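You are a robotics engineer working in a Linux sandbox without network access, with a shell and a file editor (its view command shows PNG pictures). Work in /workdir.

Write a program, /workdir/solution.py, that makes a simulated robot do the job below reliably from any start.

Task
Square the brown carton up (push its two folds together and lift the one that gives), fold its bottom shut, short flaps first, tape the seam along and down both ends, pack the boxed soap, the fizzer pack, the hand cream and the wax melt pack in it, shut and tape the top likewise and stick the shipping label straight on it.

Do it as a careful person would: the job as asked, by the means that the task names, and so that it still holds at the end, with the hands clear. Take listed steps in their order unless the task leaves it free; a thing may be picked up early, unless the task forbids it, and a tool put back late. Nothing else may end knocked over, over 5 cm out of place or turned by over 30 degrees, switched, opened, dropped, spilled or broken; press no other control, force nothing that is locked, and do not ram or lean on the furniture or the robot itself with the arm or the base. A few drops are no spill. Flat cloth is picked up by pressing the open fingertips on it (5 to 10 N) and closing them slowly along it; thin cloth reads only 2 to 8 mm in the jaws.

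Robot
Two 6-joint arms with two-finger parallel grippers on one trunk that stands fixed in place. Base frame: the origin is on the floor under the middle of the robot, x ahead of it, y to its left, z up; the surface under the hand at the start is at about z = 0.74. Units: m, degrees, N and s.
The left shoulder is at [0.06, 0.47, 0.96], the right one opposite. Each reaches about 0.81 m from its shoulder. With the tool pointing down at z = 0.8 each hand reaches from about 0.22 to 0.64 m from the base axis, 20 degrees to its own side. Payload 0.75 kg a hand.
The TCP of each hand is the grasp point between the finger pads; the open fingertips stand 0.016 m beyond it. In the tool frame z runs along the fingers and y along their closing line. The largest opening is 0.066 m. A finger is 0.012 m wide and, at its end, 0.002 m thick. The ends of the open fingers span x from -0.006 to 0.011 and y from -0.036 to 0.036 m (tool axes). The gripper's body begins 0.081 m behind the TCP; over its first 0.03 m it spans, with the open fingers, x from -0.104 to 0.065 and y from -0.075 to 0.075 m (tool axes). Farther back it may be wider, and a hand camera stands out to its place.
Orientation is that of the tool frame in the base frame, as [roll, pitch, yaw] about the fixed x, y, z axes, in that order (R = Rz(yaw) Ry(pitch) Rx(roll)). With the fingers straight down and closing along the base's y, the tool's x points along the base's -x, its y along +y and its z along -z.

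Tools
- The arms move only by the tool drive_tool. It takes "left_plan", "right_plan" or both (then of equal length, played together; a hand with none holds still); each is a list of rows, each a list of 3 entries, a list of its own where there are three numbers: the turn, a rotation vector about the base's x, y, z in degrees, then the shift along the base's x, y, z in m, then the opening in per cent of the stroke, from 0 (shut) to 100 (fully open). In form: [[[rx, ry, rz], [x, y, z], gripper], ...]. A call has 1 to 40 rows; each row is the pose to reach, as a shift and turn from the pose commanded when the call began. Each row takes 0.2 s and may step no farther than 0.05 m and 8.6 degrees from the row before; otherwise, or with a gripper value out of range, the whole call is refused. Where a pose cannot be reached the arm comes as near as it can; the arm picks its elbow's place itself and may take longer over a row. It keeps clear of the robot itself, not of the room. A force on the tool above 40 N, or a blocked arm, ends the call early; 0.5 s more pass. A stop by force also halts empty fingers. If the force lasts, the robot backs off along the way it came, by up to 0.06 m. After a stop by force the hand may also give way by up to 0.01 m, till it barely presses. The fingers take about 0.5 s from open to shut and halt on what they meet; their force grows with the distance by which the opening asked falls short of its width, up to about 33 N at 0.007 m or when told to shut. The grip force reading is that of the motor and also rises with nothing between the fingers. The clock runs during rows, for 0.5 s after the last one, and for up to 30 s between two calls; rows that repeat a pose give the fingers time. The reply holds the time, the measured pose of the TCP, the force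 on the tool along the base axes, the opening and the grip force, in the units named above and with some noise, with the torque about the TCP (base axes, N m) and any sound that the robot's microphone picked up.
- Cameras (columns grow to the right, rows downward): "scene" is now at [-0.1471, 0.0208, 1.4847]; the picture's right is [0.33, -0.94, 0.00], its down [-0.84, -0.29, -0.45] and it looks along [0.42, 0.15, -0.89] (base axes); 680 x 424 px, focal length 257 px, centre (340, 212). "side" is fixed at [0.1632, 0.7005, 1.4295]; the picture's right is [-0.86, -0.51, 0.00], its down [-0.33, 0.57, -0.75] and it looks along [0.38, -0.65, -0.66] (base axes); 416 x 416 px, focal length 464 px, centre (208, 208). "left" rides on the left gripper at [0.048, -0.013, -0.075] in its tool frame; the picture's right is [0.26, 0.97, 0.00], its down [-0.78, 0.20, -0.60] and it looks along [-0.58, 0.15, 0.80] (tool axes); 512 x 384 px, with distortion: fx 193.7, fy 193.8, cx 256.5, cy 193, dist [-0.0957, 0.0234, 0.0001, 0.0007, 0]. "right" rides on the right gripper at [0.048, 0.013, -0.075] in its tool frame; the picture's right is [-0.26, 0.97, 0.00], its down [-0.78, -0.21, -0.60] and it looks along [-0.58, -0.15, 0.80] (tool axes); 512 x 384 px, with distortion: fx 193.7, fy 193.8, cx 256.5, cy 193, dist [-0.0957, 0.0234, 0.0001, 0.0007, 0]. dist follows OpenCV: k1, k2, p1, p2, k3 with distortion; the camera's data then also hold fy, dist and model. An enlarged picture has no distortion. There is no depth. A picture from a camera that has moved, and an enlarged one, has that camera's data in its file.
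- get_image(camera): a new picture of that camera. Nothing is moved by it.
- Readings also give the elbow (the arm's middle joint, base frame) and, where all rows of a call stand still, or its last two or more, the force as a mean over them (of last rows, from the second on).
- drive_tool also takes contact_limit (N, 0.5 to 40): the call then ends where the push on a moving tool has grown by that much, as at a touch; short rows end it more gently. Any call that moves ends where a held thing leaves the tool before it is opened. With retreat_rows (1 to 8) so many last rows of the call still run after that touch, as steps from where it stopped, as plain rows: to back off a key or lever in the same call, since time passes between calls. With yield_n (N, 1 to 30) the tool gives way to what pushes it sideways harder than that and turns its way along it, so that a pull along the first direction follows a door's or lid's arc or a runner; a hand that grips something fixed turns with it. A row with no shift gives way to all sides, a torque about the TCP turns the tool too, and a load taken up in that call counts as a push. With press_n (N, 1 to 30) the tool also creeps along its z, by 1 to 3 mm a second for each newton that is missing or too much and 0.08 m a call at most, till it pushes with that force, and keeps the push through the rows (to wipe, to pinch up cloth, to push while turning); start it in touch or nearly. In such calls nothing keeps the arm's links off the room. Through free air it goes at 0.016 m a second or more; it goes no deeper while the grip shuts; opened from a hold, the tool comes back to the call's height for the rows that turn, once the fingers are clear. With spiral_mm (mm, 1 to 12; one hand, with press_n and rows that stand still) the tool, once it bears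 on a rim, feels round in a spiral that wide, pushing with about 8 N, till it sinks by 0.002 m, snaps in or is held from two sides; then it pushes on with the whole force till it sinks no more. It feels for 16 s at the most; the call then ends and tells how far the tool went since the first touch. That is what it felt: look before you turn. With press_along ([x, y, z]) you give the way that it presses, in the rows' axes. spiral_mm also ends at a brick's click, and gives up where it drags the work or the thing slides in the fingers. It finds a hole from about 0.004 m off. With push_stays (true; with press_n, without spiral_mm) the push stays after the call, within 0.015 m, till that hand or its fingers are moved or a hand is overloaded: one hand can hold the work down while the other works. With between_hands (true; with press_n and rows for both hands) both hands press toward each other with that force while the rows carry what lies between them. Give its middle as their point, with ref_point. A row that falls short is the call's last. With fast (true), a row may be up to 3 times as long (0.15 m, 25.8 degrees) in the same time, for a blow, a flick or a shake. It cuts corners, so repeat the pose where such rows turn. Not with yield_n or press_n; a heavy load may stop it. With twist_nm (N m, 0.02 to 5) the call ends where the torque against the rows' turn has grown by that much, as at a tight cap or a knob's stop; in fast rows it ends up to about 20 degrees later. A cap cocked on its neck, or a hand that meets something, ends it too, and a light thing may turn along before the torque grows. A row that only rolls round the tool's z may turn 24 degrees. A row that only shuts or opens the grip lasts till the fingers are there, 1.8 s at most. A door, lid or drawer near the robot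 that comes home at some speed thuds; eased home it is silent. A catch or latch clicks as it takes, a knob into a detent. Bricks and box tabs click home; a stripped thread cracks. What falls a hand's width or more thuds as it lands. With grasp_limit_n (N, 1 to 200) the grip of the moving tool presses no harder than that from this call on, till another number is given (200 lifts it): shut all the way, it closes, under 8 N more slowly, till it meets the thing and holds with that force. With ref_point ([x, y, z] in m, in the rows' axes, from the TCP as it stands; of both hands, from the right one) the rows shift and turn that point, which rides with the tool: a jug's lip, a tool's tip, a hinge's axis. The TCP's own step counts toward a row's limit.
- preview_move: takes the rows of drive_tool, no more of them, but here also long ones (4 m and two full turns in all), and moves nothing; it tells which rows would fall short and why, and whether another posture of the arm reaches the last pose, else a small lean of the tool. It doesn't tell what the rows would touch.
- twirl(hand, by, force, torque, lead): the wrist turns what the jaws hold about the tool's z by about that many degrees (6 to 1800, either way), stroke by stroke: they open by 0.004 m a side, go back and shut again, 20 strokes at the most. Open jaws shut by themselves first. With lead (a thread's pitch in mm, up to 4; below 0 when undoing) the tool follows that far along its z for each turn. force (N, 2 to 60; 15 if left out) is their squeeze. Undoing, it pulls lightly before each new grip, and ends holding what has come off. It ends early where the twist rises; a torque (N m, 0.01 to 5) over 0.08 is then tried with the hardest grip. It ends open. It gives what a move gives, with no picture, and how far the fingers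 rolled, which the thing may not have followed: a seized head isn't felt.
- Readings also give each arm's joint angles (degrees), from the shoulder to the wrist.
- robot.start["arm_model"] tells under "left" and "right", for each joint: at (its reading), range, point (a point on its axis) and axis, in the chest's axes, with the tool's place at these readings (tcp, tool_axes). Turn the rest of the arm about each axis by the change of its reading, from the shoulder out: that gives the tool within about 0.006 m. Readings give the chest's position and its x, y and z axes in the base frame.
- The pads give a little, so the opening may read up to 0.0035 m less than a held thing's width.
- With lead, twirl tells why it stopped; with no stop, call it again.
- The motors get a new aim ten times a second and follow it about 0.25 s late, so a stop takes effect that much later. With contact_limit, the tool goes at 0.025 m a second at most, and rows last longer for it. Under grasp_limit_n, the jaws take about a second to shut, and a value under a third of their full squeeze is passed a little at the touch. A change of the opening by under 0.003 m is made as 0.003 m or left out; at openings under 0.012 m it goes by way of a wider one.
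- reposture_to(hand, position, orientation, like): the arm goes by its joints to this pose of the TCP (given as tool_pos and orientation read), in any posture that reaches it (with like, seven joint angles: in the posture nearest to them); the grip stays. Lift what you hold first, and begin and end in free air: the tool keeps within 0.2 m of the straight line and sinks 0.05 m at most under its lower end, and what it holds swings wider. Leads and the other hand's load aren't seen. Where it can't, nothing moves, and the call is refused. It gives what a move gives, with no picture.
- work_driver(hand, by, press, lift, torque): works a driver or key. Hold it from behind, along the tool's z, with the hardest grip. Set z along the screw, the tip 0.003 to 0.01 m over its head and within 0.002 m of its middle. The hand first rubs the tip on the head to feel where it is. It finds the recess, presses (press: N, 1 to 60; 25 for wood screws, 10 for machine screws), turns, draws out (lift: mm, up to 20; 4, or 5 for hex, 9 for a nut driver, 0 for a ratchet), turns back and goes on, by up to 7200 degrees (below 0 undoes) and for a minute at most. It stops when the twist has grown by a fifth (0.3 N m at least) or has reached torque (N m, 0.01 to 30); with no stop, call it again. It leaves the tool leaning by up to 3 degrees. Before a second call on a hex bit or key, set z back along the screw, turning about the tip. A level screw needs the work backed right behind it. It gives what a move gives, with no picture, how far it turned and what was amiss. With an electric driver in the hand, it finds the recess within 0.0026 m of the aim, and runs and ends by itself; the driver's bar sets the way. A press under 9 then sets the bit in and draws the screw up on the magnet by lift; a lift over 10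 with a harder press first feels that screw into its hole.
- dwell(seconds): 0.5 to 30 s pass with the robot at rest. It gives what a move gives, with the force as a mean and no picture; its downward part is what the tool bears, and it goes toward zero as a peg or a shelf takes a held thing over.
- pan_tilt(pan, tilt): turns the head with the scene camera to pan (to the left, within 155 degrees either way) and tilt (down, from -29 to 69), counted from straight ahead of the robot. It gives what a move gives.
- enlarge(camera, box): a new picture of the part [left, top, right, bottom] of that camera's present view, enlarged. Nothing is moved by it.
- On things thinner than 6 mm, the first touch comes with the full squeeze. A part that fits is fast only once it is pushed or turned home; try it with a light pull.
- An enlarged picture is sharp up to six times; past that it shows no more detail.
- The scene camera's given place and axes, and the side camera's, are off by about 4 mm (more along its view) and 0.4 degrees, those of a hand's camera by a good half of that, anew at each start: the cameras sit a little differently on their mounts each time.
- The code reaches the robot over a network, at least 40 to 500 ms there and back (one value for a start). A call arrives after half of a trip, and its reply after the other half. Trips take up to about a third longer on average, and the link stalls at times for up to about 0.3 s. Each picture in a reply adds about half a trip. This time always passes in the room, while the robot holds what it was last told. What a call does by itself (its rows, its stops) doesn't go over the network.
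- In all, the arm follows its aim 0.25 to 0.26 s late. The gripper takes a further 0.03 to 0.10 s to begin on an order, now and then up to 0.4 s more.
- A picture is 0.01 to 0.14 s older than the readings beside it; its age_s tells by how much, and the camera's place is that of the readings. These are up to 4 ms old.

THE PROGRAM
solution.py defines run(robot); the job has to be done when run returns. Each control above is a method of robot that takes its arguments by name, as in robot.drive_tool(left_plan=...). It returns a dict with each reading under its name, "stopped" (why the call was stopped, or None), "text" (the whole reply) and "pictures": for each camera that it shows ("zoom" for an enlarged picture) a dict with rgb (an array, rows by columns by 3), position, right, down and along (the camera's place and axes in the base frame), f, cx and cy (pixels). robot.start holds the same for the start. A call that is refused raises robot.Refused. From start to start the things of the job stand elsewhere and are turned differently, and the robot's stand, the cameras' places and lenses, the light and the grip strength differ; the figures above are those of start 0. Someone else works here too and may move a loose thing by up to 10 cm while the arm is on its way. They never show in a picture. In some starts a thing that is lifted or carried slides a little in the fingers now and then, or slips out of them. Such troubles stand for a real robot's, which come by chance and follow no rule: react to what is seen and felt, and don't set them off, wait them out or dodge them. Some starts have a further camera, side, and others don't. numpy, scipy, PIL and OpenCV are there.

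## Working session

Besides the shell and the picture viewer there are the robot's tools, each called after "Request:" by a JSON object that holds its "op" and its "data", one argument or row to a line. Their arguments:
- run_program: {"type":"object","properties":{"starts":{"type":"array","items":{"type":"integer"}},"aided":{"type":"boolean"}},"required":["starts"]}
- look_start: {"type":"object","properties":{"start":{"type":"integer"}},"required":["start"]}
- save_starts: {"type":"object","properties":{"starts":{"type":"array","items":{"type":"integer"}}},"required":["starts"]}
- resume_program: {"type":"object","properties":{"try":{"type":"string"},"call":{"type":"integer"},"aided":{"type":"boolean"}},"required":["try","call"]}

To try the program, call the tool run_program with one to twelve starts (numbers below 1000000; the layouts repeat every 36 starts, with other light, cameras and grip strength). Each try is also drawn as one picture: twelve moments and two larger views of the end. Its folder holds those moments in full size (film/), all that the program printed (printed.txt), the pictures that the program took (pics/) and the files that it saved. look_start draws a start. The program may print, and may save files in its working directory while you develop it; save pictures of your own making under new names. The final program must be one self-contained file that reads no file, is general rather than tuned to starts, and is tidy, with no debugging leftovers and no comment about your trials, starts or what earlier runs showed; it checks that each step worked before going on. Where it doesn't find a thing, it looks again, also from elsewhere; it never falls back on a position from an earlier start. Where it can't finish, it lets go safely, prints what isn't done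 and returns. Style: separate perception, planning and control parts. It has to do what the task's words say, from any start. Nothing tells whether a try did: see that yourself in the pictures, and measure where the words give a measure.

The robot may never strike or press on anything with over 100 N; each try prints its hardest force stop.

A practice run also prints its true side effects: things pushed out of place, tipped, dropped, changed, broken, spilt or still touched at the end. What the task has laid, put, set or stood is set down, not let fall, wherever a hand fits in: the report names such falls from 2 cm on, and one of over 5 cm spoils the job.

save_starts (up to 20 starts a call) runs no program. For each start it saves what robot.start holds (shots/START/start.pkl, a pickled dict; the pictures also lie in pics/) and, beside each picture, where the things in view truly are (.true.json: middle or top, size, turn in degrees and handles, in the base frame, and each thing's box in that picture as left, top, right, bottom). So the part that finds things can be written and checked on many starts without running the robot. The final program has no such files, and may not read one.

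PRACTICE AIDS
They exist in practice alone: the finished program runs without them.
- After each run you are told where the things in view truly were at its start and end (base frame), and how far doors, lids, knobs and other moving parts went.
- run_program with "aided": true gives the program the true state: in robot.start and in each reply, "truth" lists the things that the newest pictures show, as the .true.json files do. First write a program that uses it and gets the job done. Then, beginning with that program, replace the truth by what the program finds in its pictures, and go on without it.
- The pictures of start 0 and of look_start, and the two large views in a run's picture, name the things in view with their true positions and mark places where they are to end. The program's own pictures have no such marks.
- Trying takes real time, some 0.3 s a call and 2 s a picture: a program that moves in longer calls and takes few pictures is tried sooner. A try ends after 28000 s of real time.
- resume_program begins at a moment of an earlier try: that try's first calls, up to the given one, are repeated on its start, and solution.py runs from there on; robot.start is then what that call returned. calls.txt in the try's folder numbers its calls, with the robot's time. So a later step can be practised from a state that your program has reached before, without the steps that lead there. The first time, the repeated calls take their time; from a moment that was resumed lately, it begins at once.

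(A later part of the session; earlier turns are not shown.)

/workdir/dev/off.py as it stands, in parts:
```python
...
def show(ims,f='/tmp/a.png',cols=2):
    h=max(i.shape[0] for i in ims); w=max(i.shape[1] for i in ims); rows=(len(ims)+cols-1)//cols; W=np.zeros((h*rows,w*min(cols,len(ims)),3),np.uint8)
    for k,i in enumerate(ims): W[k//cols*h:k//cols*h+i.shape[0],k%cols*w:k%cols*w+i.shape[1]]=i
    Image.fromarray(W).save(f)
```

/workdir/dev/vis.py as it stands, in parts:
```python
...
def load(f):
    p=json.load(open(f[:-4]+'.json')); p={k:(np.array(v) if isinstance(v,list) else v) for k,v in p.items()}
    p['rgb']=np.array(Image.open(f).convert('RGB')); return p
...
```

```bash
cd /workdir; cat src/vision.py src/survey.py dev/x.py dev/off.py dev/truth.py dev/cloud.py
```

```text
from control import *
import cv2
from scipy import sparse
from scipy.sparse.linalg import spsolve

# ======================================================================
# Perception: cameras and their calibration
# ======================================================================


class View:
    """A picture with the place, axes (right, down, along) and lens of its camera."""

    def __init__(self, camera, picture):
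        self.camera = camera
        self.rgb = np.asarray(picture["rgb"])
        self.place = np.array(picture["position"], float)
        self.axes = Rotation.from_matrix(np.column_stack([picture[k] for k in ("right", "down", "along")])).as_matrix()
        self.told = self.place, self.axes
        self.joints = None
        self.focal = np.array([picture["f"], picture.get("fy", picture["f"])])
        self.middle = np.array([picture["cx"], picture["cy"]])
        self.dist = np.array(picture.get("dist", np.zeros(5)), float)
        self.size = np.array(self.rgb.shape[1::-1])

    def project(self, points):
        d = (np.asarray(points, float) - self.place) @ self.axes
        depth = np.maximum(d[..., 2], 1e-3)
        x, y = d[..., 0] / depth, d[..., 1] / depth
        k1, k2, p1, p2, k3 = self.dist
        r = x * x + y * y
        s = 1 + k1 * r + k2 * r * r + k3 * r ** 3
        bent = np.stack([x * s + 2 * p1 * x * y + p2 * (r + 2 * x * x), y * s + p1 * (r + 2 * y * y) + 2 * p2 * x * y], -1)
        return self.middle + self.focal * bent

    def own_rays(self, pixels):
        """Unit rays through pixels, in the camera's axes."""
        flat = ((np.asarray(pixels, float) - self.middle) / self.focal).reshape(-1, 1, 2)
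        if self.dist.any():
            flat = cv2.undistortPointsIter(flat, np.eye(3), self.dist, None, None, (cv2.TERM_CRITERIA_COUNT, 20, 0))
        rays = np.column_stack([flat[:, 0], np.ones(len(flat))])
        return (rays / np.linalg.norm(rays, axis=1, keepdims=True)).reshape(np.shape(pixels)[:-1] + (3,))

    def on_plane(self, pixels, point, normal=Z):
        rays = self.own_rays(pixels) @ self.axes.T
        return self.place + rays * ((point - self.place) @ normal / (rays @ normal))[..., None]

    def inside(self, pixels, margin=1):
        return ((pixels > margin) & (pixels < self.size - margin)).all(-1)

    def sample(self, points, image=None):
        """Colours (or values of an image of the picture's size) where a grid of points shows."""
        uv = (self.project(points) - 0.5).astype(np.float32)
        return cv2.remap(self.rgb if image is None else image, uv[..., 0], uv[..., 1], cv2.INTER_LINEAR,
                         borderMode=cv2.BORDER_REPLICATE)


class Cameras:
    """Takes pictures and puts their cameras where they truly are."""

    def __init__(self, robot, arms):
        self.robot, self.arms = robot, arms
        self.error = {camera: np.zeros(6) for camera in HANDS + ("scene",)}  # shift (m) and turn (degrees)
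        self.mount, self.whole = {}, None
        for h in HANDS:
            p, R = arms.read_pose(h)
            view = View(h, robot.start["pictures"][h])
            self.mount[h] = R.T @ (view.place - p), R.T @ view.axes

    def locate(self, view):
        error = self.error[view.camera]
        if view.camera in HANDS:
            p, R = forward(view.camera, view.joints + self.arms.zero[view.camera])
            offset, axes = self.mount[view.camera]
            view.place, view.axes = p + R @ (offset + error[:3]), R @ turn(error[3:]) @ axes
        else:
            view.place, view.axes = view.told[0] + error[:3], turn(error[3:]) @ view.told[1]
        return view

    def take(self, camera, box=None):
        if box is None:
            view = View(camera, self.robot.get_image(camera=camera)["pictures"][camera])
        else:
            view = View(camera, self.robot.enlarge(camera=camera, box=[int(round(b)) for b in box])["pictures"]["zoom"])
        if camera in HANDS:
            offset, axes = self.mount[camera]
            R = view.axes @ axes.T
            view.joints = nearest_posture(camera, view.place - R @ offset, R, self.arms.read_joints(camera))
        elif box is None:
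            self.whole = view
        return self.locate(view)

    def close_up(self, point, width):
        """The scene camera's enlarged picture of a patch that wide round a point."""
        whole = self.locate(self.whole)
        half = min(0.5, whole.focal[0] * width / norm(point - whole.place) / whole.size[0] / 2) * whole.size
        middle = np.clip(whole.project(point), half, whole.size - half)
        return self.take("scene", np.r_[middle - half, middle + half])


def features(view):
    """Rays and descriptors of the picture's distinct spots, leaving out the robot's dark hands."""
    dark = cv2.morphologyEx((view.rgb.max(2) < 70).astype(np.uint8), cv2.MORPH_OPEN, np.ones((7, 7)))
    mask = 1 - cv2.dilate(dark, np.ones((11, 11))) if view.camera in HANDS else None
    grey = cv2.cvtColor(view.rgb, cv2.COLOR_RGB2GRAY)
    spots, marks = cv2.SIFT_create(1200, contrastThreshold=0.02).detectAndCompute(grey, mask)
    if len(spots) < 2:
        return np.zeros((0, 3)), np.zeros((0, 128))
    return view.own_rays(np.array([s.pt for s in spots]) + 0.25), np.sqrt(marks / marks.sum(1, keepdims=True))


def matches(first, second):
    """Pairs of rays, of two pictures, that show the same spot."""
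    if min(len(first[0]), len(second[0])) < 10:
        return []
    distance = np.sqrt(np.maximum(2 - 2 * first[1] @ second[1].T, 0))
    best, two = distance.argmin(1), np.partition(distance, 1, axis=1)
    good = (two[:, 0] < 0.75 * two[:, 1]) & (distance.argmin(0)[best] == np.arange(len(best)))
    a, b = first[0][good], second[0][best[good]]
    if len(a) < 10:
        return []
    _, kept = cv2.findEssentialMat(a[:, :2] / a[:, 2:], b[:, :2] / b[:, 2:], np.eye(3), cv2.RANSAC, 0.999, 0.005)
    if kept is None or kept.sum() < 10:
        return []
    return list(zip(a[kept.ravel() > 0], b[kept.ravel() > 0]))


def tracks(views):
    """Spots seen in three pictures or more: picture, spot and ray of each sighting, and the spots' places."""
    found, parent = [features(view) for view in views], {}

    def root(key):
        while parent.setdefault(key, key) != key:
            key = parent[key]
        return key

    for j, view in enumerate(views):
        for i in range(j):
            if view.camera in HANDS or views[i].camera in HANDS:
                for a, b in matches(found[i], found[j]):
                    parent[root((i, *a))] = root((j, *b))
    groups = {}
    for key in list(parent):
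        groups.setdefault(root(key), []).append(key)
    sightings, places = [], []
    for group in groups.values():
        if len(group) < 3 or len({key[0] for key in group}) < len(group):
            continue
        origins = np.array([views[key[0]].place for key in group])
        rays = np.array([views[key[0]].axes @ key[1:] for key in group])
        across = np.eye(3) - rays[:, :, None] * rays[:, None, :]
        if np.linalg.eigvalsh(across.sum(0))[0] < 0.02:
            continue
        place = np.linalg.solve(across.sum(0), np.einsum("nij,nj->i", across, origins))
        if all(unit(place - o) @ ray > cosd(9) for o, ray in zip(origins, rays)):
            sightings += [(key[0], len(places), *key[1:]) for key in group]
            places.append(place)
    table = np.array(sightings).reshape(-1, 5)
    return table[:, 0].astype(int), table[:, 1].astype(int), table[:, 2:], np.array(places)


def calibrate(cameras, views):
    """Bundle adjustment for the joints' zeros and the cameras' mounts; gives the good sightings of each view."""
    seen_in, spot, own_rays, places = tracks(views)
    if len(places) < 20:
        return np.zeros(len(views), int)
    first = {"left": 0, "right": 12, "scene": 24}
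    spread = np.r_[np.tile([1.0, 1.0, 1.0, 2.5, 2.5, 2.5] + [0.003] * 3 + [0.3] * 3, 2), [0.005] * 3, [0.5] * 3,
                   np.concatenate([np.repeat([0.001, 0.18] if v.camera in HANDS else [2e-5, 0.005], 3) for v in views])]
    values, count, scale = np.zeros(len(spread)), len(spot), np.repeat([1, np.pi / 180], 3)
    for step in range(25):
        for h in HANDS:
            cameras.arms.zero[h], cameras.error[h] = values[first[h]:first[h] + 12].reshape(2, 6).copy()
        cameras.error["scene"] = values[24:30].copy()
        effect = np.zeros((len(views), 6, len(values)))
        for i, view in enumerate(views):
            cameras.locate(view)
            k, own = first[view.camera], 30 + 6 * i
            view.place, view.axes = view.place + values[own:own + 3], turn(values[own + 3:own + 6]) @ view.axes
            effect[i, :, own:own + 6] = np.diag(scale)
            if view.camera in HANDS:
                q = view.joints + cameras.arms.zero[view.camera]
                effect[i, :, k:k + 6] = np.radians(jacobian(view.camera, q, view.place))
                effect[i, :, k + 6:k + 12] = np.kron(np.eye(2), forward(view.camera, q)[1]) * scale
            else:
                effect[i, :, k:k + 6] = np.diag(scale)
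        rays = np.einsum("nij,nj->ni", np.array([v.axes for v in views])[seen_in], own_rays)
        towards = places[spot] - np.array([v.place for v in views])[seen_in]
        far = np.linalg.norm(towards, axis=1, keepdims=True)
        towards /= far
        miss = np.linalg.norm(towards - rays, axis=1)
        weight = 1 / np.hypot(1, miss / max(0.003, 0.05 * 0.7 ** step)) / 0.002
        across = (np.eye(3) - towards[:, :, None] * towards[:, None, :]) / far[:, :, None]
        blocks = np.concatenate([-across, np.cross(np.eye(3), rays[:, None, :]), across], 2) * weight[:, None, None]
        columns = np.hstack([seen_in[:, None] * 6 + np.arange(6), 6 * len(views) + spot[:, None] * 3 + np.arange(3)])
        slope = sparse.csr_matrix((blocks.ravel(), (np.repeat(np.arange(3 * count), 9), np.repeat(columns, 3, 0).ravel())))
        slope = slope @ sparse.block_diag([sparse.csr_matrix(effect.reshape(-1, len(values))), sparse.eye(places.size)])
        prior = np.r_[spread ** -2, np.ones(places.size)]
        pull = slope.T @ ((towards - rays) * weight[:, None]).ravel() + prior * np.r_[values, np.zeros(places.size)]
        change = spsolve((slope.T @ slope + sparse.diags(prior)).tocsc(), -pull)
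        values, places = values + change[:len(values)], places + change[len(values):].reshape(-1, 3)
    return np.bincount(seen_in[miss < 0.006], minlength=len(views))
from vision import *

PARK = np.array([-25.0, -15, 100, 0, 85, -25])
SURVEY_POSTURES = np.array([[13.0, 11, 112, 76, 47, -120], [10, 18, 106, 63, 56, -133], [4, -6, 115, 42, 63, -139],
                            [67, 48, 54, -86, 79, -131], [75, 53, 56, -93, 87, -12], [64, 37, 57, -61, 62, 132],
                            [10, -38, 140, 41, 49, 38], [-7, 23, 107, 81, 87, 49]])
SURVEY_PATCHES = np.array([[0.8, 0.0, 0.88], [0.58, 0.3, 0.76], [0.4, -0.24, 0.79], [0.35, 0.05, 0.74],
                           [0.6, -0.02, 0.76], [0.6, 0.6, 0.79]])


def survey(robot, arms, cameras):
    """Look at the bench from all round, and learn from that where the hands and cameras truly are."""
    arms.reply = robot.pan_tilt(pan=5, tilt=50)
    arms.travel(left=[PARK], right=[PARK])
    cameras.take("scene")
    views = [cameras.close_up(point, 0.45) for point in SURVEY_PATCHES]
    for h in HANDS:
        for posture in SURVEY_POSTURES:
            arms.travel(**{h: [posture]}, hold=2)
            views.append(cameras.take(h))
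        arms.travel(**{h: [PARK]})
    support = calibrate(cameras, views)
    for h in HANDS:
        arms.aim[h] = arms.aim[h] + arms.zero[h]
    return views, support
import sys,os,pickle,copy
sys.path.insert(0,'/workdir/src'); sys.path.insert(0,'/workdir/dev')
from survey import *
np.set_printoptions(precision=4, suppress=True, linewidth=200)
TABLE=0.74
DRY=bool(os.environ.get('DRY'))
HULL=np.array([[x,y,z] for x in(-.024,.017) for y in(-.077,.077) for z in(-.072,-.1)]+[[.065,y,z] for y in(-.02,.02) for z in(-.07,-.1)]+[[-.105,y,z] for y in(-.028,.028) for z in(-.095,-.14)]+[[x,y,-.2] for x in(-.03,.03) for y in(-.03,.03)])
def hull(p,R): return p+HULL@R.T
class XA(Arms):
    truth=None; log=[]
    def play(s,paths,hold=1,**kw):
        for h,p in paths.items():
            Q=np.array([s.aim[h]]+[r[0] for r in p]); m=min(joint_margin(q) for q in Q); j=np.abs(np.diff(Q,axis=0)).max(); sg=np.abs(Q[:,4]).min()
            if m<2 or j>35 or sg<8:
                print(f'  WARN {h} margin {m:.0f} jump {j:.0f} sing {sg:.0f} q {Q[-1].round()}')
                if (m<0 or j>90) and not DRY: raise SystemExit
            if DRY:
                low=min(hull(*forward(h,q))[:,2].min() for q in Q)
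                if low<TABLE-.002: print(f'  LOW {h} {low:.3f}')
        ok=super().play(paths,hold,**kw); r=s.reply; s.truth=r.get('truth')
        if ok: s.log+=[(h,s.sent[h].copy(),s.read_joints(h),s.force(h),np.array(r[h+'_wrist_torque'])) for h in paths]
        odd=[l[:110] for l in r['text'].split('\n') if not l.startswith(('clock','left_','right_','chest','head','left joints','right joints','stops so far'))]
        if odd: print('  TEXT',odd)
        return ok
    def T(s,name): return dict(now=90,centre=[.32,.1,.742],yaw=-90,tilt=0) if DRY else next((t for t in s.truth or [] if t['name']==name),None)
    def state(s,tag=''):
        o=[]
        for t in s.truth or []:
            n=t['name']
            if n=='brown carton' or 'gun' in n: o.append(f"{n.split()[-1]} {t['centre']} y{t['yaw']} t{t['tilt']}")
            elif 'now' in t and abs(t['now'])>0.5 and 'back wall' not in n: o.append(''.join(w[:1] if i else w[:2] for i,w in enumerate(n.split()[2:]))+f"={t['now']:.1f}")
        print(tag,' '.join(sorted(o)))
    def rep(s,h,tag=''):
        p,R=s.pose(h); a,A=s.aimed(h)
        print(tag,h[0],p.round(3),'e',np.round((p-a)*1000).astype(int),np.round(rotvec(R@A.T)).astype(int),'F',np.round(s.force(h)).astype(int),'w',s.width(h))
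    def save(s,name='arms'):
        if DRY: return
        pickle.dump(({k:getattr(s,k) for k in 'zero grip aim sent lean trim load push point'.split()},s.cams.error,s.cams.mount,s.cams.whole),open(name+'.pkl','wb')); pickle.dump(s.log,open('log.pkl','wb'))
        print('saved',name,'call',s.robot.n)
class Counting:
    def __init__(s,robot,n=0): s.r=robot; s.n=n; s.start=robot.start; s.Refused=robot.Refused; s.truth=None
    def __getattr__(s,k):
        def f(**kw):
            s.n+=1; r=getattr(s.r,k)(**kw)
            if r.get('truth') is not None and hasattr(s,'arms') and 'arms' in s.__dict__: s.arms.truth=r['truth']
            return r
        return f
def resume(robot,folder,name='arms',n=0):
    robot=Counting(robot,n); d='/workdir/runs/'+folder+'/'
    st,err,mount,whole=pickle.load(open(d+name+'.pkl','rb'))
    b=XA.__new__(XA); b.robot=robot; b.reply=robot.start; b.point={h:np.zeros(3) for h in HANDS}; b.__dict__.update(st); robot.arms=b
    c=Cameras.__new__(Cameras); c.robot,c.arms,c.error,c.mount,c.whole=robot,b,err,mount,whole; b.cams=c
    if DRY: robot.r.arms=b; robot.r.pose={h:forward(h,b.sent[h]) for h in HANDS}; robot.r.q=dict(b.sent); b.reply=robot.r.dwell()
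    if 'left_tool_pos' not in b.reply: b.reply=robot.dwell(seconds=0.5)
    return b,c
def tilt_frame(d,tilt):
    d=unit(d); return frame_zx(d*sind(tilt)-Z*cosd(tilt),-d*cosd(tilt)-Z*sind(tilt))
def thin_frame(d,tilt,xdir):
    d=unit(d); x=np.cross(d,Z); return frame_zx(d*sind(tilt)-Z*cosd(tilt),x*np.sign(x@xdir))
TIP=np.array([0.0015,0,0.017])
def at(P,R,t=TIP): return P-R@t
def flat_pose(b):
    t=b.T('brown carton'); return np.r_[t['centre'][:2],TABLE],rot_z(t['yaw'])@X
def box_pose(b):
    """centre of the walls, unit vector to the left along the long walls, unit vector along the end walls"""
    if DRY: l=rot_z(45)@X; return np.array([.335,.06,.866]),l,np.cross(l,Z)
    L,R=b.T('brown carton left wall'),b.T('brown carton right wall')
    if L is None or R is None: L,R=b.T('brown carton left bottom flap'),b.T('brown carton right bottom flap'); k='pivot'
    else: k='centre'
    l=unit(np.array(L[k])-R[k]); return (np.array(L[k])+R[k])/2,l,np.cross(l,Z)
"""offline access to saved pictures with a run's calibration"""
from st import *
import json
from PIL import Image
class Off:
    def __init__(s,pk):
        st,err,mount,whole=pickle.load(open('/workdir/runs/'+pk,'rb'))
        a=XA.__new__(XA); a.__dict__.update(st); c=Cameras.__new__(Cameras); c.arms,c.error,c.mount,c.whole=a,err,mount,whole; s.c=c; s.a=a
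    def view(s,f,cam=None,bend=1):
        if not f.startswith('/'): f='/workdir/runs/'+f
        p=json.load(open(f[:-4]+'.json')); p['rgb']=np.array(Image.open(f).convert('RGB'))
        cam=cam or ('left' if 'left' in f else 'right' if 'right' in f else 'scene'); v=View(cam,p)
        if cam in HANDS:
            offset,axes=s.c.mount[cam]; R=v.axes@axes.T; v.joints=postures(cam,v.place-R@offset,R)[0 if bend>0 else 1]
        return s.c.locate(v)
def draw(v,P,scale=2,col=(0,255,0),im=None):
    if im is None: im=cv2.resize(v.rgb,None,fx=scale,fy=scale,interpolation=cv2.INTER_CUBIC)
    for u in v.project(np.reshape(P,(-1,3))):
        if np.abs(u).max()<5000: cv2.circle(im,tuple((u*scale*4).round().astype(int)),4,col,-1,cv2.LINE_AA,2)
    return im
def show(ims,f='/tmp/a.png',cols=2):
    h=max(i.shape[0] for i in ims); w=max(i.shape[1] for i in ims); rows=(len(ims)+cols-1)//cols; W=np.zeros((h*rows,w*min(cols,len(ims)),3),np.uint8)
    for k,i in enumerate(ims): W[k//cols*h:k//cols*h+i.shape[0],k%cols*w:k%cols*w+i.shape[1]]=i
    Image.fromarray(W).save(f)
import json,glob
def truth(k):
    d={}
    for f in glob.glob(f'/workdir/shots/{k}/pics/*.true.json'):
        j=json.load(open(f)); j=j if isinstance(j,list) else j.get('things',j.get('truth'))
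        for t in j: d[t['name']]=t
    return d
from x import *
def boxpts(x,y,z,s=.006):
    g=[np.linspace(a,b,max(2,int((b-a)/s)+2)) for a,b in(x,y,z)]
    P=np.stack(np.meshgrid(*g),-1).reshape(-1,3); lo,hi=np.array([x,y,z]).T
    return P[((P==lo)|(P==hi)).any(1)]
BODY=np.vstack([boxpts((-.024,.017),(-.077,.077),(-.1,-.072)),boxpts((0,.065),(-.022,.022),(-.1,-.07)),boxpts((-.105,0),(-.028,.028),(-.14,-.095)),boxpts((-.03,.03),(-.035,.035),(-.22,-.1),.01)])
def fingers(w):
    P=[]
    for z in np.linspace(.016,-.06,14):
        f=(.016-z)/.076
        for s in(1,-1):
            for x in np.linspace(-.006-.021*f,.011+.017*f,5):
                for y in(0,.002+.02*f): P.append([x,s*(w/2+y),z])
    return np.array(P)
def sdist(P,c,R,half):
    d=np.abs((P-c)@R)-half; return np.linalg.norm(np.maximum(d,0),axis=-1)+np.minimum(d.max(-1),0)
```

```bash
cd /workdir; cat dev/st.py; cat solution.py; for r in 030 039 059 064 065; do echo "#### $r"; cat runs/${r}_start2/solution.py; done
```

```text
from x import *
T=np.array([.0025,0,.016])
def go(b,rows,**k): return b.move(**{h:[r[h] for r in rows] for h in rows[0]},**k)
def look(b,tag,M,w=.55): b.cams.close_up(M,w); b.state(tag)
def roll_up(b,M0,l0,M1,l1,h='right',below=.127):
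    g0,g1=heading(l0)-90,heading(l1)-90; s=SIDE[h]
    def row(phi,ph,clear,back=0,g=0,psi=25):
        f=phi/90; G=rot_z(np.interp(phi,[35,85],[g0,g1]))
        M=M0+(M1-M0)*np.clip((phi-20)/70,0,1)+.015*sind(2*phi)*X; M[2]=TABLE+clear+below*sind(phi)+.0785*cosd(phi)
        H=M+G@rot_y(phi)@np.array([-.0505,0,.0765]); A=G@rot_y(ph); z=A@rot_z(-s*psi)@X
        return (H+A@np.array([-.0635,0,0])-back*z,frame_zx(z,s*G@Y),g)
    r=row(0,12,-.006,.045,100); b.travel(**{h:[(r[0]+.06*Z+.12*s*Y,r[1],100)]})
    b.move(**{h:[(r[0]+.06*Z,r[1]),r]}); b.settle(h)
    b.move(**{h:[row(0,12,-.006,0,100)]},step=.01); b.move(**{h:[row(0,12,-.006,0,0)]},hold=4); print('w',b.width(h))
    b.move(**{h:[row(f,max(f,12),min(.018,f/800)) for f in range(5,91,5)]})
    b.move(**{h:[row(90,90,.003)]},step=.004); b.rep(h)
    b.move(**{h:[row(90,90,.003,0,50)]},hold=3); b.move(**{h:[row(90,90,0,.06,50)]})
def short_flaps(b,M,l,RIM=.913,wait=10,most=145):
    w=np.cross(l,Z)
    def push(a,r=None,off=0,F=0):
        o={}; r=r or np.interp(a,[40,110],[.055,.042])
        for h in HANDS:
            d=-SIDE[h]*l; u=sind(a)*d+cosd(a)*Z; n=-cosd(a)*d+sind(a)*Z
            R=turn(l,-np.interp(a,[0,90],[5,12]))@thin_frame(d,np.interp(a,[0,90,120,140,155,170],[27,22,18,9,1,-7]),-w)
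            o[h]=(at(np.r_[M[:2],RIM]+.022*w-.112*d+r*u+(.003+off)*n,R,T),R,0,-F*n)
        return o
    r=push(0,.11,.04); b.travel(left=[r['left']],right=[r['right']])
    go(b,[push(0,off=.015)]); b.settle(*HANDS)
    go(b,[push(t,F=np.interp(t,[0,40],[1,4])) for t in range(0,most+1,5)],step=.006,hold=2)
    b.reply=b.robot.dwell(seconds=wait); look(b,'over',M)
    go(b,[push(t) for t in range(most-5,74,-10)]+[push(75,off=.06),push(20,.12,.06)],step=.01); look(b,'short',M)
def long_flaps(b,M,l,RIM=.917,wait=10,a0=0):
    w=np.cross(l,Z)
    def push(a,r=.055,off=0,F=0):
        o={}
        for h in HANDS:
            d=SIDE[h]*w; u=sind(a)*d+cosd(a)*Z; n=-cosd(a)*d+sind(a)*Z
            R=turn(np.cross(-Z,d),np.interp(a,[-70,0,90],[56,25,8]))@tilt_frame(-SIDE[h]*l,35)@rot_z(180*(h=='left'))
            o[h]=(at(np.r_[M[:2],RIM]-.0765*d+r*u+(.003+off)*n,R,T),R,0,-F*n)
        return o
    r=push(0,.13,.03-a0*.0016); b.travel(left=[r['left']],right=[r['right']])
    if a0: go(b,[push(a0,.11,.02)])
    go(b,[push(a0,off=.015)]); b.settle(*HANDS)
    F=lambda t:np.interp(t,[a0,a0+30,0,30] if a0 else [0,30],[1,3,4,6] if a0 else [1,6])
    if a0: go(b,[push(t,F=F(t)) for t in range(a0,1,5)],step=.005); look(b,'0',M)
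    go(b,[push(t,F=F(t)) for t in range(0,41,5)],step=.005); look(b,'40',M)
    if norm(b.pose('left')[0]-b.aimed('left')[0])>.02: raise SystemExit
    go(b,[push(t,F=F(t)) for t in range(45,91,5)],step=.005); b.reply=b.robot.dwell(seconds=wait); look(b,'90',M)
    go(b,[push(t) for t in range(85,29,-10)]+[push(30,.1,.04)],step=.008); look(b,'long',M)
from cloud import BODY,fingers,boxpts,sdist
from scipy.spatial import cKDTree
ROL=np.array([.141,-.051,0]); PG=np.array([-.048,-.0175,0]); RG=tilt_frame(X,50)@rot_z(180)
def disc(c,r,z=(-.029,.029)): return np.array([[c[0]+r*cosd(a),c[1]+r*sind(a),k] for a in range(0,360,15) for k in np.linspace(*z,5)])
GUN=np.vstack([disc((.037,.009),.054),disc((.141,-.051),.012),boxpts((-.154,-.024),(-.028,-.007),(-.015,.015),.01),boxpts((-.03,.135),(-.05,-.02),(-.029,-.027),.01)])
def armcloud(h,q,w,gun=False):
    p,R,pts,_=arm_chain(h,q); P=[p+np.vstack([BODY,fingers(w)])@R.T]
    if gun: P.append(p+((GUN-PG)@RG)@R.T)
    a,e=pts[3],pts[2]; u=unit(e-a); v=unit(np.cross(u,Z)); n=np.cross(u,v)
    P.append([a+t*(e-a)+.035*(cosd(k)*v+sind(k)*n) for t in np.linspace(0,1,12) for k in range(0,360,45)])
    return np.vstack(P)
def gap(b,gun=True): return cKDTree(armcloud('left',b.aim['left'],.022,gun)).query(armcloud('right',b.aim['right'],b.grip['right']*.00066))[0].min()
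def gun_frame(d,phi): return np.column_stack([-cosd(phi)*d-sind(phi)*Z,-sind(phi)*d+cosd(phi)*Z,np.cross(Z,d)])
def gun_hand(b,rol,G): R=G@b.Rg; return rol-R@b.point['left'],R
def take_gun(b,g,yaw):
    G=rot_z(yaw); P=g+G@PG; R=G@RG
    b.travel(left=[(P-.06*R[:,2]+.2*Z+.1*Y,R,75)]); b.move(left=[(P+.05*Z,R)]); b.settle('left')
    b.move(left=[(P-.003*Z,R)],step=.006,hold=2); b.rep('left'); b.move(left=[(P-.003*Z,R,0)],hold=4); b.rep('left'); b.cams.close_up(P,.25); b.cams.take('left')
    b.load['left']=(5.2,RG.T@(np.array([.02,-.005,-.003])-PG)); b.point['left']=RG.T@(ROL-PG)
    b.move(left=[(P+.03*Z,R)],step=.005); b.move(left=[(P+.1*Z+.05*Y,R),(P+.26*Z-.04*X+.15*Y,R)],step=.015); b.rep('left')
def gun_true(b):
    t=b.T('red tape gun'); 
    if t and not DRY: print({k:v for k,v in t.items() if k not in('box','name')})
def roller(b):
    p,R=b.pose('left'); return p+R@b.point['left']

def gun_in_hand(b):
    """in-hand pose from the truth: swivel about the closing axis, and shift"""
    b.Rg=RG
    if DRY: return
    b.cams.take('left'); t=b.T('red tape gun'); p,R=b.pose('left'); c=R.T@(np.array(t['centre'])-p); h=R.T@(np.array(t['handles'][0])-p)
    u=c-h; g=RG.T@np.array([.093,.017,0]); a=np.degrees(np.arctan2(u[0],u[2])-np.arctan2(g[0],g[2]))
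    b.Rg=RG@rot_y(-a); b.point['left']=c+b.Rg.T@ROL; print('swivel',a,'tcp in gun',-b.Rg@c)
def gun_row(b,M,d,s,z,phi,F=(0,0),play=0,y=0):
    p,R=gun_hand(b,M+s*d+z*Z+y*np.cross(d,Z),gun_frame(d,phi))
    return p,turn(np.cross(Z,d),5.5*play)@R,0,F[0]*d+F[1]*Z
def gun_report(b,M,d,tag):
    w=np.cross(d,Z); r=roller(b)-M; t=b.T('red tape gun'); o=''
    if t and not DRY:
        C=np.array(t['centre']); u=C-np.array(t['handles'][0]); ph=np.degrees(np.arctan2(-u[2],-u@d))+10.4; q=C+gun_frame(d,ph)@ROL-M; o=f"true {q@d*1000:.0f} {q@w*1000:.0f} {q[2]*1000:.0f} phi {ph:.0f} {(b.T('brown carton') or {}).get('centre')}"
    print(tag,'roller',np.round([r@d*1000,r@w*1000,r[2]*1000]),'gap',round(gap(b),3),o,b.aim['left'][4].round())
def put_gun(b,g,yaw):
    G=rot_z(yaw); P,R=g+G@PG,G@RG
    b.move(left=[(P+.2*Z+.12*Y-.04*X,R),(P+.1*Z+.05*Y,R),(P+.02*Z,R)],step=.015,swing=4); b.settle('left')
    b.move(left=[(P-.002*Z,R,0,-4*Z)],step=.004,hold=2); b.rep('left'); b.load['left']=(0,np.zeros(3)); b.point['left']=np.zeros(3)
    b.move(left=[(P-.002*Z,R,70,0*Z)],hold=3); b.move(left=[(P+.06*Z,R),(P+.2*Z+.15*Y-.05*X,R)]); gun_true(b)


def tip_rows(M0,g0,M1,g1,tilt=7):
    def row(a,clear=0,off=0,F=0,f=1):
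        B=rot_z(g0+(g1-g0)*f-90)@rot_y(a); M=M0+(M1-M0)*f; M[2]=TABLE+clear+.126*cosd(a)+.0785*sind(a); o={}
        up=B@Z; t=np.interp(a,[0,45],[tilt,0])
        for k in HANDS:
            n=-SIDE[k]*B[:,1]; R=frame_zx(n*cosd(t)-up*sind(t),-up)
            o[k]=(at(M+B@np.array([-.04,0,.032])-(.1135+off)*n,R,np.array([.0025,0,.016])),R,70,F*n)
        return o
    return row

def spread(b,M,l,RIM=.847,wait=3):
    w=np.cross(l,Z)
    def push(a,r=.055,off=0,F=0):
        o={}
        for h in HANDS:
            d=-SIDE[h]*w; u=sind(a)*d+cosd(a)*Z; n=-cosd(a)*d+sind(a)*Z
            R=turn(np.cross(-Z,d),5)@tilt_frame(-SIDE[h]*l,np.interp(a,[0,60],[48,30]))
            o[h]=(at(np.r_[M[:2],RIM]+.0765*d+r*u+(.003+off)*n,R,T),R,0,-F*n)
        return o
    r=push(0,.12,.012); b.travel(left=[r['left']],right=[r['right']]); print('gap',gap(b,False))
    go(b,[push(0,off=.012)]); b.settle(*HANDS)
    go(b,[push(t,F=np.interp(t,[0,30],[1,5])) for t in range(0,106,5)],step=.005); b.reply=b.robot.dwell(seconds=wait); look(b,'105',M)
    go(b,[push(t) for t in range(95,29,-10)]+[push(30,.12,.02)],step=.008); look(b,'spread',M)
def pack(b,name,size,P,yaw,M,l,s,y,tau=25,rho=16):
    h='left'; w=np.cross(l,Z); a=rot_z(yaw)@X; a*=np.sign(a@(P-shoulder(h))); R=tilt_frame(a,tau); P=np.r_[P[:2],.748+size[2]+.001]-.005*a
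    g=min(100,(size[1]+.016)/.00066)
    b.travel(left=[(P+.2*Z-.08*unit((P-shoulder(h))*[1,1,0]),R,g)]); b.move(left=[(P+.04*Z,R)]); b.settle(h)
    b.move(left=[(P,R)],step=.008); b.move(left=[(P,R,0)],hold=6,grasp_limit_n=12); print(name,b.width(h),b.reply['left_grip_force'])
    b.move(left=[(P+.03*Z,R),(P+.22*Z-.08*unit((P-shoulder(h))*[1,1,0]),R)],step=.015)
    a=l*np.sign(s); G=turn(np.cross(np.sign(y)*w,Z),rho); R=G@tilt_frame(a,tau)
    C=np.r_[M[:2],.748]+s*l+y*w+Z*(size[1]/2*sind(rho)+size[2]/2*cosd(rho)); P=C+G@(Z*(size[2]/2+.001)-.005*a)
    b.travel(left=[(P+.21*Z-y*w*.6-s*l*.3,R)]); b.settle(h); print(b.aim[h].round())
    b.move(left=[(P+.08*Z-y*w*.3,R),(P+.03*Z,R)],step=.015); b.move(left=[(P,R)],step=.005,hold=2); b.rep(h); b.cams.close_up(M,.45)
    b.move(left=[(P,R,(size[1]+.012)/.00066)],hold=3); b.move(left=[(P+.04*Z-y*w*.3,R),(P+.21*Z-y*w*.6-s*l*.3,R)],step=.015); look(b,'',M,.45)
    t=b.T(name); print(t and (t['centre'],t['yaw'],t['tilt']),'want',C.round(3))

TM=np.array([.011,0,.016])
def tape(b,M,d,side=True):
    w=np.cross(d,Z); c=b.cams
    L=lambda *a,**k:gun_row(b,M,d,*a,**k)
    def H(s,z,F=0,yaw=0,y=0): RR=rot_z(yaw)@tilt_frame(d,35); return (at(M+s*d+z*Z+y*w,RR,TM),RR,100,-F*Z)
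    def step(rows,tag):
        ok=b.move(left=rows,step=.003,swing=2,hold=2)
        b.robot.enlarge(camera='side',box=[150,140,310,300]); gun_report(b,M,d,tag)
        if not ok: raise SystemExit
    b.move(left=[L(.05,.1,70,y=-.2),L(0,.07,85,y=-.2)],step=.015,swing=4); gun_in_hand(b)
    b.travel(right=[H(.07,.07)]); b.settle('right')
    b.move(right=[H(.07,.033,2),H(.07,0,8)],step=.004,hold=2)
    b.move(right=[H(.07,0,8,a) for a in range(5,46,5)]+[H(.07,0,16,45)],hold=2); b.rep('right'); look(b,'yawed',M)
    b.move(left=[L(-.08,.07,90,y=-.16),L(-.145,.05,90,y=-.05),L(-.145,.02,90),L(-.145,-.055,90)],step=.015,swing=4); b.settle('left'); gun_in_hand(b); b.save('ready')
    step([L(-.1255,-.06,90,(0,0)),L(-.1255,-.06,90,(9,0)),L(-.1255,-.005,90,(9,1))],'wall')
    step([L(-.1255,.008,90,(9,1)),L(-.112,.012,90,(5,-2)),L(-.10,.012,90,(3,-9)),L(-.065,.012,90,(2,-11))],'top')
    b.move(right=[H(.07,.002,0,45),H(.07,.02,0,45),H(.07,.05,0,45,.12),H(-.03,.08,0,30,.17)],step=.01)
    step([L(.0,.012,65,(2,-10)),L(.08,.012,40,(2,-9))],'far')
    b.move(right=[H(-.06,.03,0,0,0)]); b.move(right=[H(-.06,0,16,0,0)],step=.005); b.save('far')
    step([L(.1,.012,27,(2,-8),-1),L(.12,.012,27,(1,-5),-1),L(.14,.008,28,(0,-1),0)],'over')
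    step([L(.14,-.008,30,(0,0),0),L(.1255,-.008,33,(-7,-1),1)],'edge')
    step([L(.1255,-.055,33,(-8,-2),1)],'down'); b.save('down')
    step([L(.1255,-.055,45,(-7,-1),1)],'45')
    step([L(.1255,-.055,58,(-6,0),1)],'58')
    step([L(.16,-.05,58,(0,0),1),L(.2,.05,58,(0,0),1)],'off')
    p,R=b.aimed('right'); b.move(right=[(p+.002*Z,R,100,0*Z),(p+.05*Z,R)])
import sys; sys.path.insert(0,'/workdir/dev')
from x import *
def run(robot):
    robot=Counting(robot); b=XA(robot); robot.arms=b; c=Cameras(robot,b); b.cams=c
    seen={}
    take=c.take
    def tk(*a,**k):
        v=take(*a,**k); v.truth=b.truth; seen.update({t['name']:t for t in b.truth or []}); return v
    c.take=tk
    views,support=survey(robot,b,c); print(support)
    extra=[c.close_up(np.array(p),w) for p,w in [((.35,.05,.74),.7),((.62,-.05,.77),.55),((.58,.3,.76),.55),((.37,-.24,.8),.4)]]
    pickle.dump((views,extra,seen),open('views.pkl','wb')); b.save('s')
#### 030
import sys; sys.path.insert(0,'/workdir/dev')
from x import *
def run(robot):
    b,c=resume(robot,'026_start2','s',45)
    c0=np.array([.343,.183,TABLE]); ex=rot_z(-87)@X
    c1=np.array([.323,.165,TABLE]); e1=-Y
    def pts(c0,ex,h,F=0):
        L=tilt_frame(ex,10); R=tilt_frame(-ex,25)
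        return (at(c0-.06*ex+Z*(h+.008),L),L,0,-Z*F),(at(c0+.21*ex+Z*(h+.010),R),R,0,-Z*F)
    l,r=pts(c0,ex,.06); b.travel(left=[l],right=[r])
    l,r=pts(c0,ex,.015); b.move(left=[l],right=[r]); b.settle(*HANDS)
    l,r=zip(pts(c0,ex,0,4),pts(c1,e1,0,4),pts(c1,e1,0.003,0),pts(c1,e1,.03)); b.move(left=l,right=r,step=.01)
    c.close_up(c1+.07*e1,.55); b.state('slid'); b.save('slid')
    c0,ex=flat_pose(b)
    L=thin_frame(ex,32,-X); R=thin_frame(-ex,12,-X)
    TL=np.array([.0015,-.002,.016]); TR=np.array([.0015,-.033,.016])
    PL=c0-.11*ex; PR=c0+.26*ex
    b.move(left=[(at(PL-.012*ex+.03*Z,L,TL),L)],right=[(at(PR+.012*ex+.03*Z,R,TR),R,100)])
    b.move(left=[(at(PL-.008*ex+.006*Z,L,TL),L)],right=[(at(PR+.010*ex+.006*Z,R,TR),R)],step=.01); b.settle(*HANDS)
    b.move(left=[(at(PL-.008*ex+.001*Z,L,TL),L,0,-Z*3)],right=[(at(PR+.010*ex-.001*Z,R,TR),R,100,-Z*3)],step=.003)
    b.rep('left'); b.rep('right')
    zl=(b.pose('left')[0]+b.pose('left')[1]@TL)[2]-TABLE; zr=(b.pose('right')[0]+b.pose('right')[1]@TR)[2]-TABLE; print('touch',zl,zr)
    b.move(left=[(at(PL-.008*ex+(zl+.0014)*Z,L,TL),L,0,0*Z)],right=[(at(PR+.010*ex+(zr+.008)*Z,R,TR),R,100,0*Z)],step=.003); b.settle(*HANDS,tolerance=.0005)
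    b.rep('left'); b.rep('right')
    def row(th,F,up=0):
        P=c0+.11*ex+.15*(cosd(th)*ex+sind(th)*Z)+(zr+.0028+up)*Z; d=unit(P-PL-.0035*Z)
        Rr=thin_frame(-ex,12+np.clip(th-20,0,60)/6,-X)
        return dict(left=[(at(PL+(zl+.0014)*Z,L,TL),L,0,F*(d@ex)*ex)],right=[(at(P,Rr,TR),Rr,100,-F*d)])
    for th,F,up in[(2,2,0),(2,12,0),(10,12,.003),(10,16,.003),(10,20,.003),(10,24,.003),(10,28,.003),(20,20,.005),(30,16,.005),(45,12,.005),(60,9,.005),(80,8,.005)]:
        ok=b.move(**row(th,F,up),step=.005,hold=2)
        c.close_up(c0+.07*ex+.03*Z,.5); b.state(f'th{th} F{F}'); b.rep('left'); b.rep('right')
        if not ok or norm(b.pose('right')[0]-b.aimed('right')[0])>.025: break
    b.save()
#### 039
import sys; sys.path.insert(0,'/workdir/dev')
from x import *
def run(robot):
    b,c=resume(robot,'030_start2','arms',89)
    c0,ex=np.array([.326,.161,TABLE]),rot_z(-91)@X
    TR=np.array([.0015,-.033,.016])
    def row(c0,th,V,H,up=0):
        P=c0+.11*ex+.15*(cosd(th)*ex+sind(th)*Z)+(.0035+up)*Z; Rr=thin_frame(-ex,22+np.clip(th-80,0,55)*.25,-X)
        return (at(P,Rr,TR),Rr,100,-V*Z-H*ex)
    def look(tag):
        c.close_up(c0+.06*Z,.5); b.state(tag); b.rep('right')
    p,R=b.aimed('left'); d=.07*ex
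    b.move(left=[(p+d,R,0,4*ex)],right=[row(c0+d,80,3,4)],step=.008,hold=2); c0=c0+d; look('shift')
    b.move(right=[row(c0,82,13,3)],step=.004); look('press')
    p,R=b.aimed('left')
    b.move(left=[(p,R,0,0*Z),(p-.05*ex+.005*Z,R),(p-.14*ex+.04*Z,R)],step=.015); look('left off')
    V=lambda t:np.interp(t,[80,100,115,135],[13,13,9,6]); H=lambda t:np.interp(t,[80,100,120,135],[3,2,0,-1])
    for a,e in((84,105),(108,120),(123,135)):
        b.move(right=[row(c0,t,V(t),H(t)) for t in np.arange(a,e+1,3)],step=.006,hold=2); look(e)
    b.move(right=[row(c0,t,0,0,up) for t,up in[(130,0),(120,.001),(110,.002),(100,.004)]],step=.006,hold=2); look('back')
    p,R=b.aimed('right'); b.move(right=[(p+.03*Z+.015*ex,R)],step=.006,hold=2); look('free')
    b.reply=b.robot.dwell(seconds=10); look('10s')
    b.save()
#### 059
import sys; sys.path.insert(0,'/workdir/dev')
from st import *
def run(robot):
    b,c=resume(robot,'056_start2','pre',228); robot=b.robot
    M=np.array([.331,.059,0]); row=tip_rows(M,42.3,np.array([.335,.13,0]),90,8)
    go(b,[row(0,0,.015,0,0)],step=.01); b.settle(*HANDS)
    go(b,[row(0,0,0,0,0),row(0,0,0,9,0)],step=.005,hold=2); b.rep('left'); b.rep('right')
    go(b,[row(0,.015,0,9,0)],step=.004); look(b,'lift',M+.85*Z)
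    go(b,[row(0,.015,0,9,f) for f in np.arange(.1,1.01,.1)]); look(b,'yaw',M+.85*Z)
    for a0,a1 in((5,45),(50,90)):
        go(b,[row(a,.015,0,9) for a in range(a0,a1+1,5)]); look(b,a1,M+.85*Z); b.rep('left'); b.rep('right')
    go(b,[row(90,0,0,9)],step=.004); go(b,[row(90,0,0,0),row(90,0,.025)],step=.006); look(b,'down',M+.85*Z)
    go(b,[row(90,.15,.04)]); b.save('lying')
#### 064
import sys; sys.path.insert(0,'/workdir/dev')
from st import *
def run(robot):
    b,c=resume(robot,'062_start2','arms',422); robot=b.robot; b.Rg=RG@rot_y(7.9); E=np.array([.007,0,0])
    p,R=b.aimed('right'); b.move(right=[(p+.05*Z-.1*Y,R)]); b.travel(right=[PARK])
    put_gun(b,np.array([.601,-.013,.769]),-77); b.travel(left=[PARK]); b.save('put')
    C=np.array([.366,-.224,.815])+E; G=rot_z(2); h='right'
    c.close_up(C,.2)
    z=rot_z(72)@rot_y(7)@X; R=frame_zx(z,-X); P=C+G@np.array([-.047,-.03,0])
    b.travel(right=[(P-.05*z+.1*Z,R,40)]); print(b.aim[h].round()); b.move(right=[(P-.045*z,R)]); b.settle(h); c.take(h); c.close_up(C,.25)
    b.move(right=[(P,R)],step=.005); b.settle(h); c.take(h); c.close_up(C,.25); b.save('at')
    b.move(right=[(P,R,0)],hold=4); b.rep(h); c.close_up(C,.25)
    b.move(right=[(P+.02*Z-.005*X,R)],step=.003); b.rep(h); c.close_up(C,.25); print(b.T('shipping label'))
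    b.move(right=[(P+.08*Z-.01*X,R)],step=.004); b.rep(h); c.close_up(C+.06*Z,.25); print(b.T('shipping label'))
    b.move(right=[(P+.16*Z,R)],step=.008); b.rep(h); c.close_up(C+.16*Z,.25); c.take(h); print(b.T('shipping label')); robot.enlarge(camera='side',box=[170,40,310,180]); b.save()
#### 065
import sys; sys.path.insert(0,'/workdir/dev')
from st import *
def run(robot):
    b,c=resume(robot,'064_start2','arms',453); robot=b.robot; E=np.array([.007,0,0]); h='right'
    M=np.array([.334,.0635,.8455])+E; l=rot_z(46.7)@X; w=np.cross(l,Z); C=M+.039*w
    def rep(tag):
        c.close_up(C,.25); t=b.T('shipping label'); 
        if t and not DRY: u=np.array(t['centre'])+E-C; print(tag,np.round([u@l*1000,u@w*1000,u[2]*1000]),t['yaw']+90,t['tilt'],t['foot_top_z'],b.force(h).round(),b.force('left').round())
    G=rot_z(46.7); z=rot_z(70)@rot_y(7)@X; R=G@frame_zx(z,-X); z=G@z; P=C+G@np.array([-.047,-.03,0])
    b.move(right=[(P+.12*Z,R),(P+.05*Z+.003*l,R)],step=.015); b.settle(h); rep('above'); print(b.aim[h].round())
    b.move(right=[(P+.025*Z+.003*l,R)],step=.003); rep('25')
    b.move(right=[(P+.009*Z,R)],step=.003); rep('9')
    TM=np.array([.011,0,.016])
    def H(s,y,z,F=0): RR=tilt_frame(unit(w-l),25); return (at(C+s*l+y*w+z*Z,RR,TM),RR,0,-F*Z)
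    b.travel(left=[H(.038,0,.06)]); b.settle('left'); print(gap(b,False),b.aim['left'].round())
    b.move(left=[H(.038,0,.005),H(.038,0,0,8),H(.038,0,.005),H(.038,0,.015),H(0,0,.015),H(0,0,.003),H(0,0,0,8)],step=.005,hold=2); rep('press'); b.save('held')
    b.move(right=[(P+.013*Z,R,20)],hold=3); rep('open')
    b.move(right=[(P+.013*Z-.015*z,R)],step=.003); rep('15')
    b.move(right=[(P+.013*Z-.05*z,R)],step=.003); rep('50')
    b.move(right=[(P+.06*Z-.12*z,R)])
    b.move(left=[H(0,0,0),H(0,0,.015),H(-.038,0,.02),H(-.038,0,.003),H(-.038,0,0,8),H(-.038,0,0),H(-.038,0,.05)],step=.005,hold=2)
    b.travel(left=[PARK],right=[PARK]); rep('end'); b.save()
```

```bash
cd /workdir; cat > /tmp/v1.py <<'E'
import sys; sys.path.insert(0,'/workdir/dev')
from off import *
views,extra,tr=pickle.load(open('/workdir/runs/066_start1/views.pkl','rb'))
print([ (v.camera,v.rgb.shape) for v in views][:8],[v.rgb.shape for v in extra])
for n,t in tr.items(): print({k:v for k,v in t.items() if k!='box'})
ims=[v.rgb for v in views[6:]]
show([cv2.resize(i,None,fx=.62,fy=.62,interpolation=cv2.INTER_AREA) for i in ims],cols=4)
E
python3 /tmp/v1.py | cut -c1-260
```

```text
[('scene', (424, 680, 3)), ('scene', (424, 680, 3)), ('scene', (424, 680, 3)), ('scene', (424, 680, 3)), ('scene', (424, 680, 3)), ('scene', (424, 680, 3)), ('left', (384, 512, 3)), ('left', (384, 512, 3))] [(424, 680, 3), (424, 680, 3), (424, 680, 3), (424, 6
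{'name': 'brown carton', 'centre': [0.422, 0.118, 0.742], 'size': [0.22, 0.101, 0.004], 'yaw': -104.0, 'tilt': 0, 'foot_top_z': [0.74, 0.743]}
{'name': 'boxed soap', 'centre': [0.525, 0.412, 0.763], 'size': [0.078, 0.05, 0.03], 'yaw': -163.0, 'tilt': 0, 'foot_top_z': [0.748, 0.778]}
{'name': 'brown carton inside', 'top': [0.378, 0.129, 0.818], 'size': [0.208, 0.138], 'yaw': -104.0}
{'name': 'fizzer pack', 'centre': [0.426, 0.382, 0.767], 'size': [0.078, 0.042, 0.038], 'yaw': -163.0, 'tilt': 0, 'foot_top_z': [0.748, 0.786]}
{'name': 'hand cream', 'centre': [0.547, 0.333, 0.764], 'size': [0.085, 0.036, 0.032], 'yaw': -163.0, 'tilt': 0, 'foot_top_z': [0.748, 0.78]}
{'name': 'wax melt pack', 'centre': [0.446, 0.305, 0.761], 'size': [0.07, 0.052, 0.026], 'yaw': -163.0, 'tilt': 0, 'foot_top_z': [0.748, 0.774]}
{'name': 'shipping label', 'centre': [0.323, -0.207, 0.815], 'size': [0.076, 0.114, 0.0], 'yaw': -94.0, 'tilt': 0, 'foot_top_z': [0.814, 0.816]}
{'name': 'pink rosette', 'centre': [0.538, 0.524, 0.786], 'size': [0.051, 0.041, 0.055], 'yaw': -90.0, 'tilt': 6, 'foot_top_z': [0.757, 0.816]}
{'name': 'hat box price card', 'centre': [0.612, 0.52, 0.783], 'size': [0.042, 0.002, 0.07], 'yaw': -90.0, 'tilt': 2, 'foot_top_z': [0.748, 0.818]}
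{'name': 'green foam riser', 'centre': [0.618, 0.627, 0.777], 'size': [0.103, 0.104, 0.058], 'yaw': -90.0, 'tilt': 0, 'foot_top_z': [0.748, 0.806]}
{'name': 'greeting card pick', 'centre': [0.678, 0.522, 0.805], 'size': [0.056, 0.004, 0.115], 'yaw': -90.0, 'tilt': 2, 'foot_top_z': [0.747, 0.864]}
{'name': 'brown carton left wall', 'centre': [0.43, 0.152, 0.748], 'moves': 'turns', 'axis': [-0.97, 0.25, 0.0], 'pivot': [0.412, 0.079, 0.749], 'now': 2.0, 'shut_open': [90.0, 0.0]}
{'name': 'brown carton left top flap', 'centre': [0.513, 0.131, 0.748], 'handles': [[0.541, 0.123, 0.748]], 'moves': 'turns', 'axis': [0.25, 0.97, -0.03], 'pivot': [0.476, 0.14, 0.748], 'now': 0.0, 'shut_open': [90.0, 0.0]}
{'name': 'brown carton left bottom flap', 'centre': [0.348, 0.173, 0.748], 'handles': [[0.313, 0.157, 0.749]], 'moves': 'turns', 'axis': [-0.25, -0.97, 0.03], 'pivot': [0.385, 0.163, 0.748], 'now': 0.0, 'shut_open': [90.0, 0.0]}
{'name': 'order board', 'centre': [0.487, 0.359, 0.744], 'size': [0.2, 0.15, 0.008], 'yaw': -163.0, 'tilt': 0, 'foot_top_z': [0.74, 0.748]}
{'name': 'brown carton front top flap', 'centre': [0.508, 0.096, 0.742], 'handles': [[0.536, 0.088, 0.742]], 'moves': 'turns', 'axis': [-0.25, -0.97, 0.0], 'pivot': [0.471, 0.105, 0.742], 'now': 0.0, 'shut_open': [90.0, 0.0]}
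{'name': 'brown carton front bottom flap', 'centre': [0.335, 0.14, 0.742], 'handles': [[0.315, 0.182, 0.742]], 'moves': 'turns', 'axis': [0.25, 0.97, 0.0], 'pivot': [0.372, 0.13, 0.742], 'now': 0.0, 'shut_open': [90.0, 0.0]}
{'name': 'brown carton back wall', 'centre': [0.385, -0.028, 0.751], 'moves': 'turns', 'axis': [-0.97, 0.25, 0.0], 'pivot': [0.357, -0.134, 0.749], 'now': 178.0, 'shut_open': [90.0, 0.0]}
{'name': 'brown carton back top flap', 'centre': [0.471, -0.05, 0.751], 'handles': [[0.499, -0.057, 0.751]], 'moves': 'turns', 'axis': [0.25, 0.97, 0.0], 'pivot': [0.434, -0.04, 0.751], 'now': 0.0, 'shut_open': [90.0, 0.0]}
{'name': 'brown carton back bottom flap', 'centre': [0.298, -0.006, 0.751], 'handles': [[0.261, -0.033, 0.751]], 'moves': 'turns', 'axis': [-0.25, -0.97, 0.0], 'pivot': [0.335, -0.015, 0.751], 'now': 0.0, 'shut_open': [90.0, 0.0]}
{'name': 'red tape gun', 'centre': [0.668, -0.041, 0.769], 'size': [0.307, 0.125, 0.058], 'yaw': -103.0, 'tilt': 0, 'foot_top_z': [0.74, 0.798], 'handles': [[0.672, 0.054, 0.769]]}
{'name': 'label feeder', 'centre': [0.349, -0.208, 0.777], 'size': [0.12, 0.118, 0.075], 'yaw': -94.0, 'tilt': 0, 'foot_top_z': [0.74, 0.815]}
{'name': 'brown carton right top flap', 'centre': [0.458, -0.083, 0.744], 'handles': [[0.487, -0.09, 0.744]], 'moves': 'turns', 'axis': [-0.25, -0.97, 0.03], 'pivot': [0.421, -0.073, 0.744], 'now': -0.0, 'shut_open': [90.0, 0.0]}
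{'name': 'brown carton right bottom flap', 'centre': [0.294, -0.041, 0.744], 'handles': [[0.271, -0.01, 0.744]], 'moves': 'turns', 'axis': [0.25, 0.97, -0.03], 'pivot': [0.331, -0.05, 0.744], 'now': -0.0, 'shut_open': [90.0, 0.0]}
```

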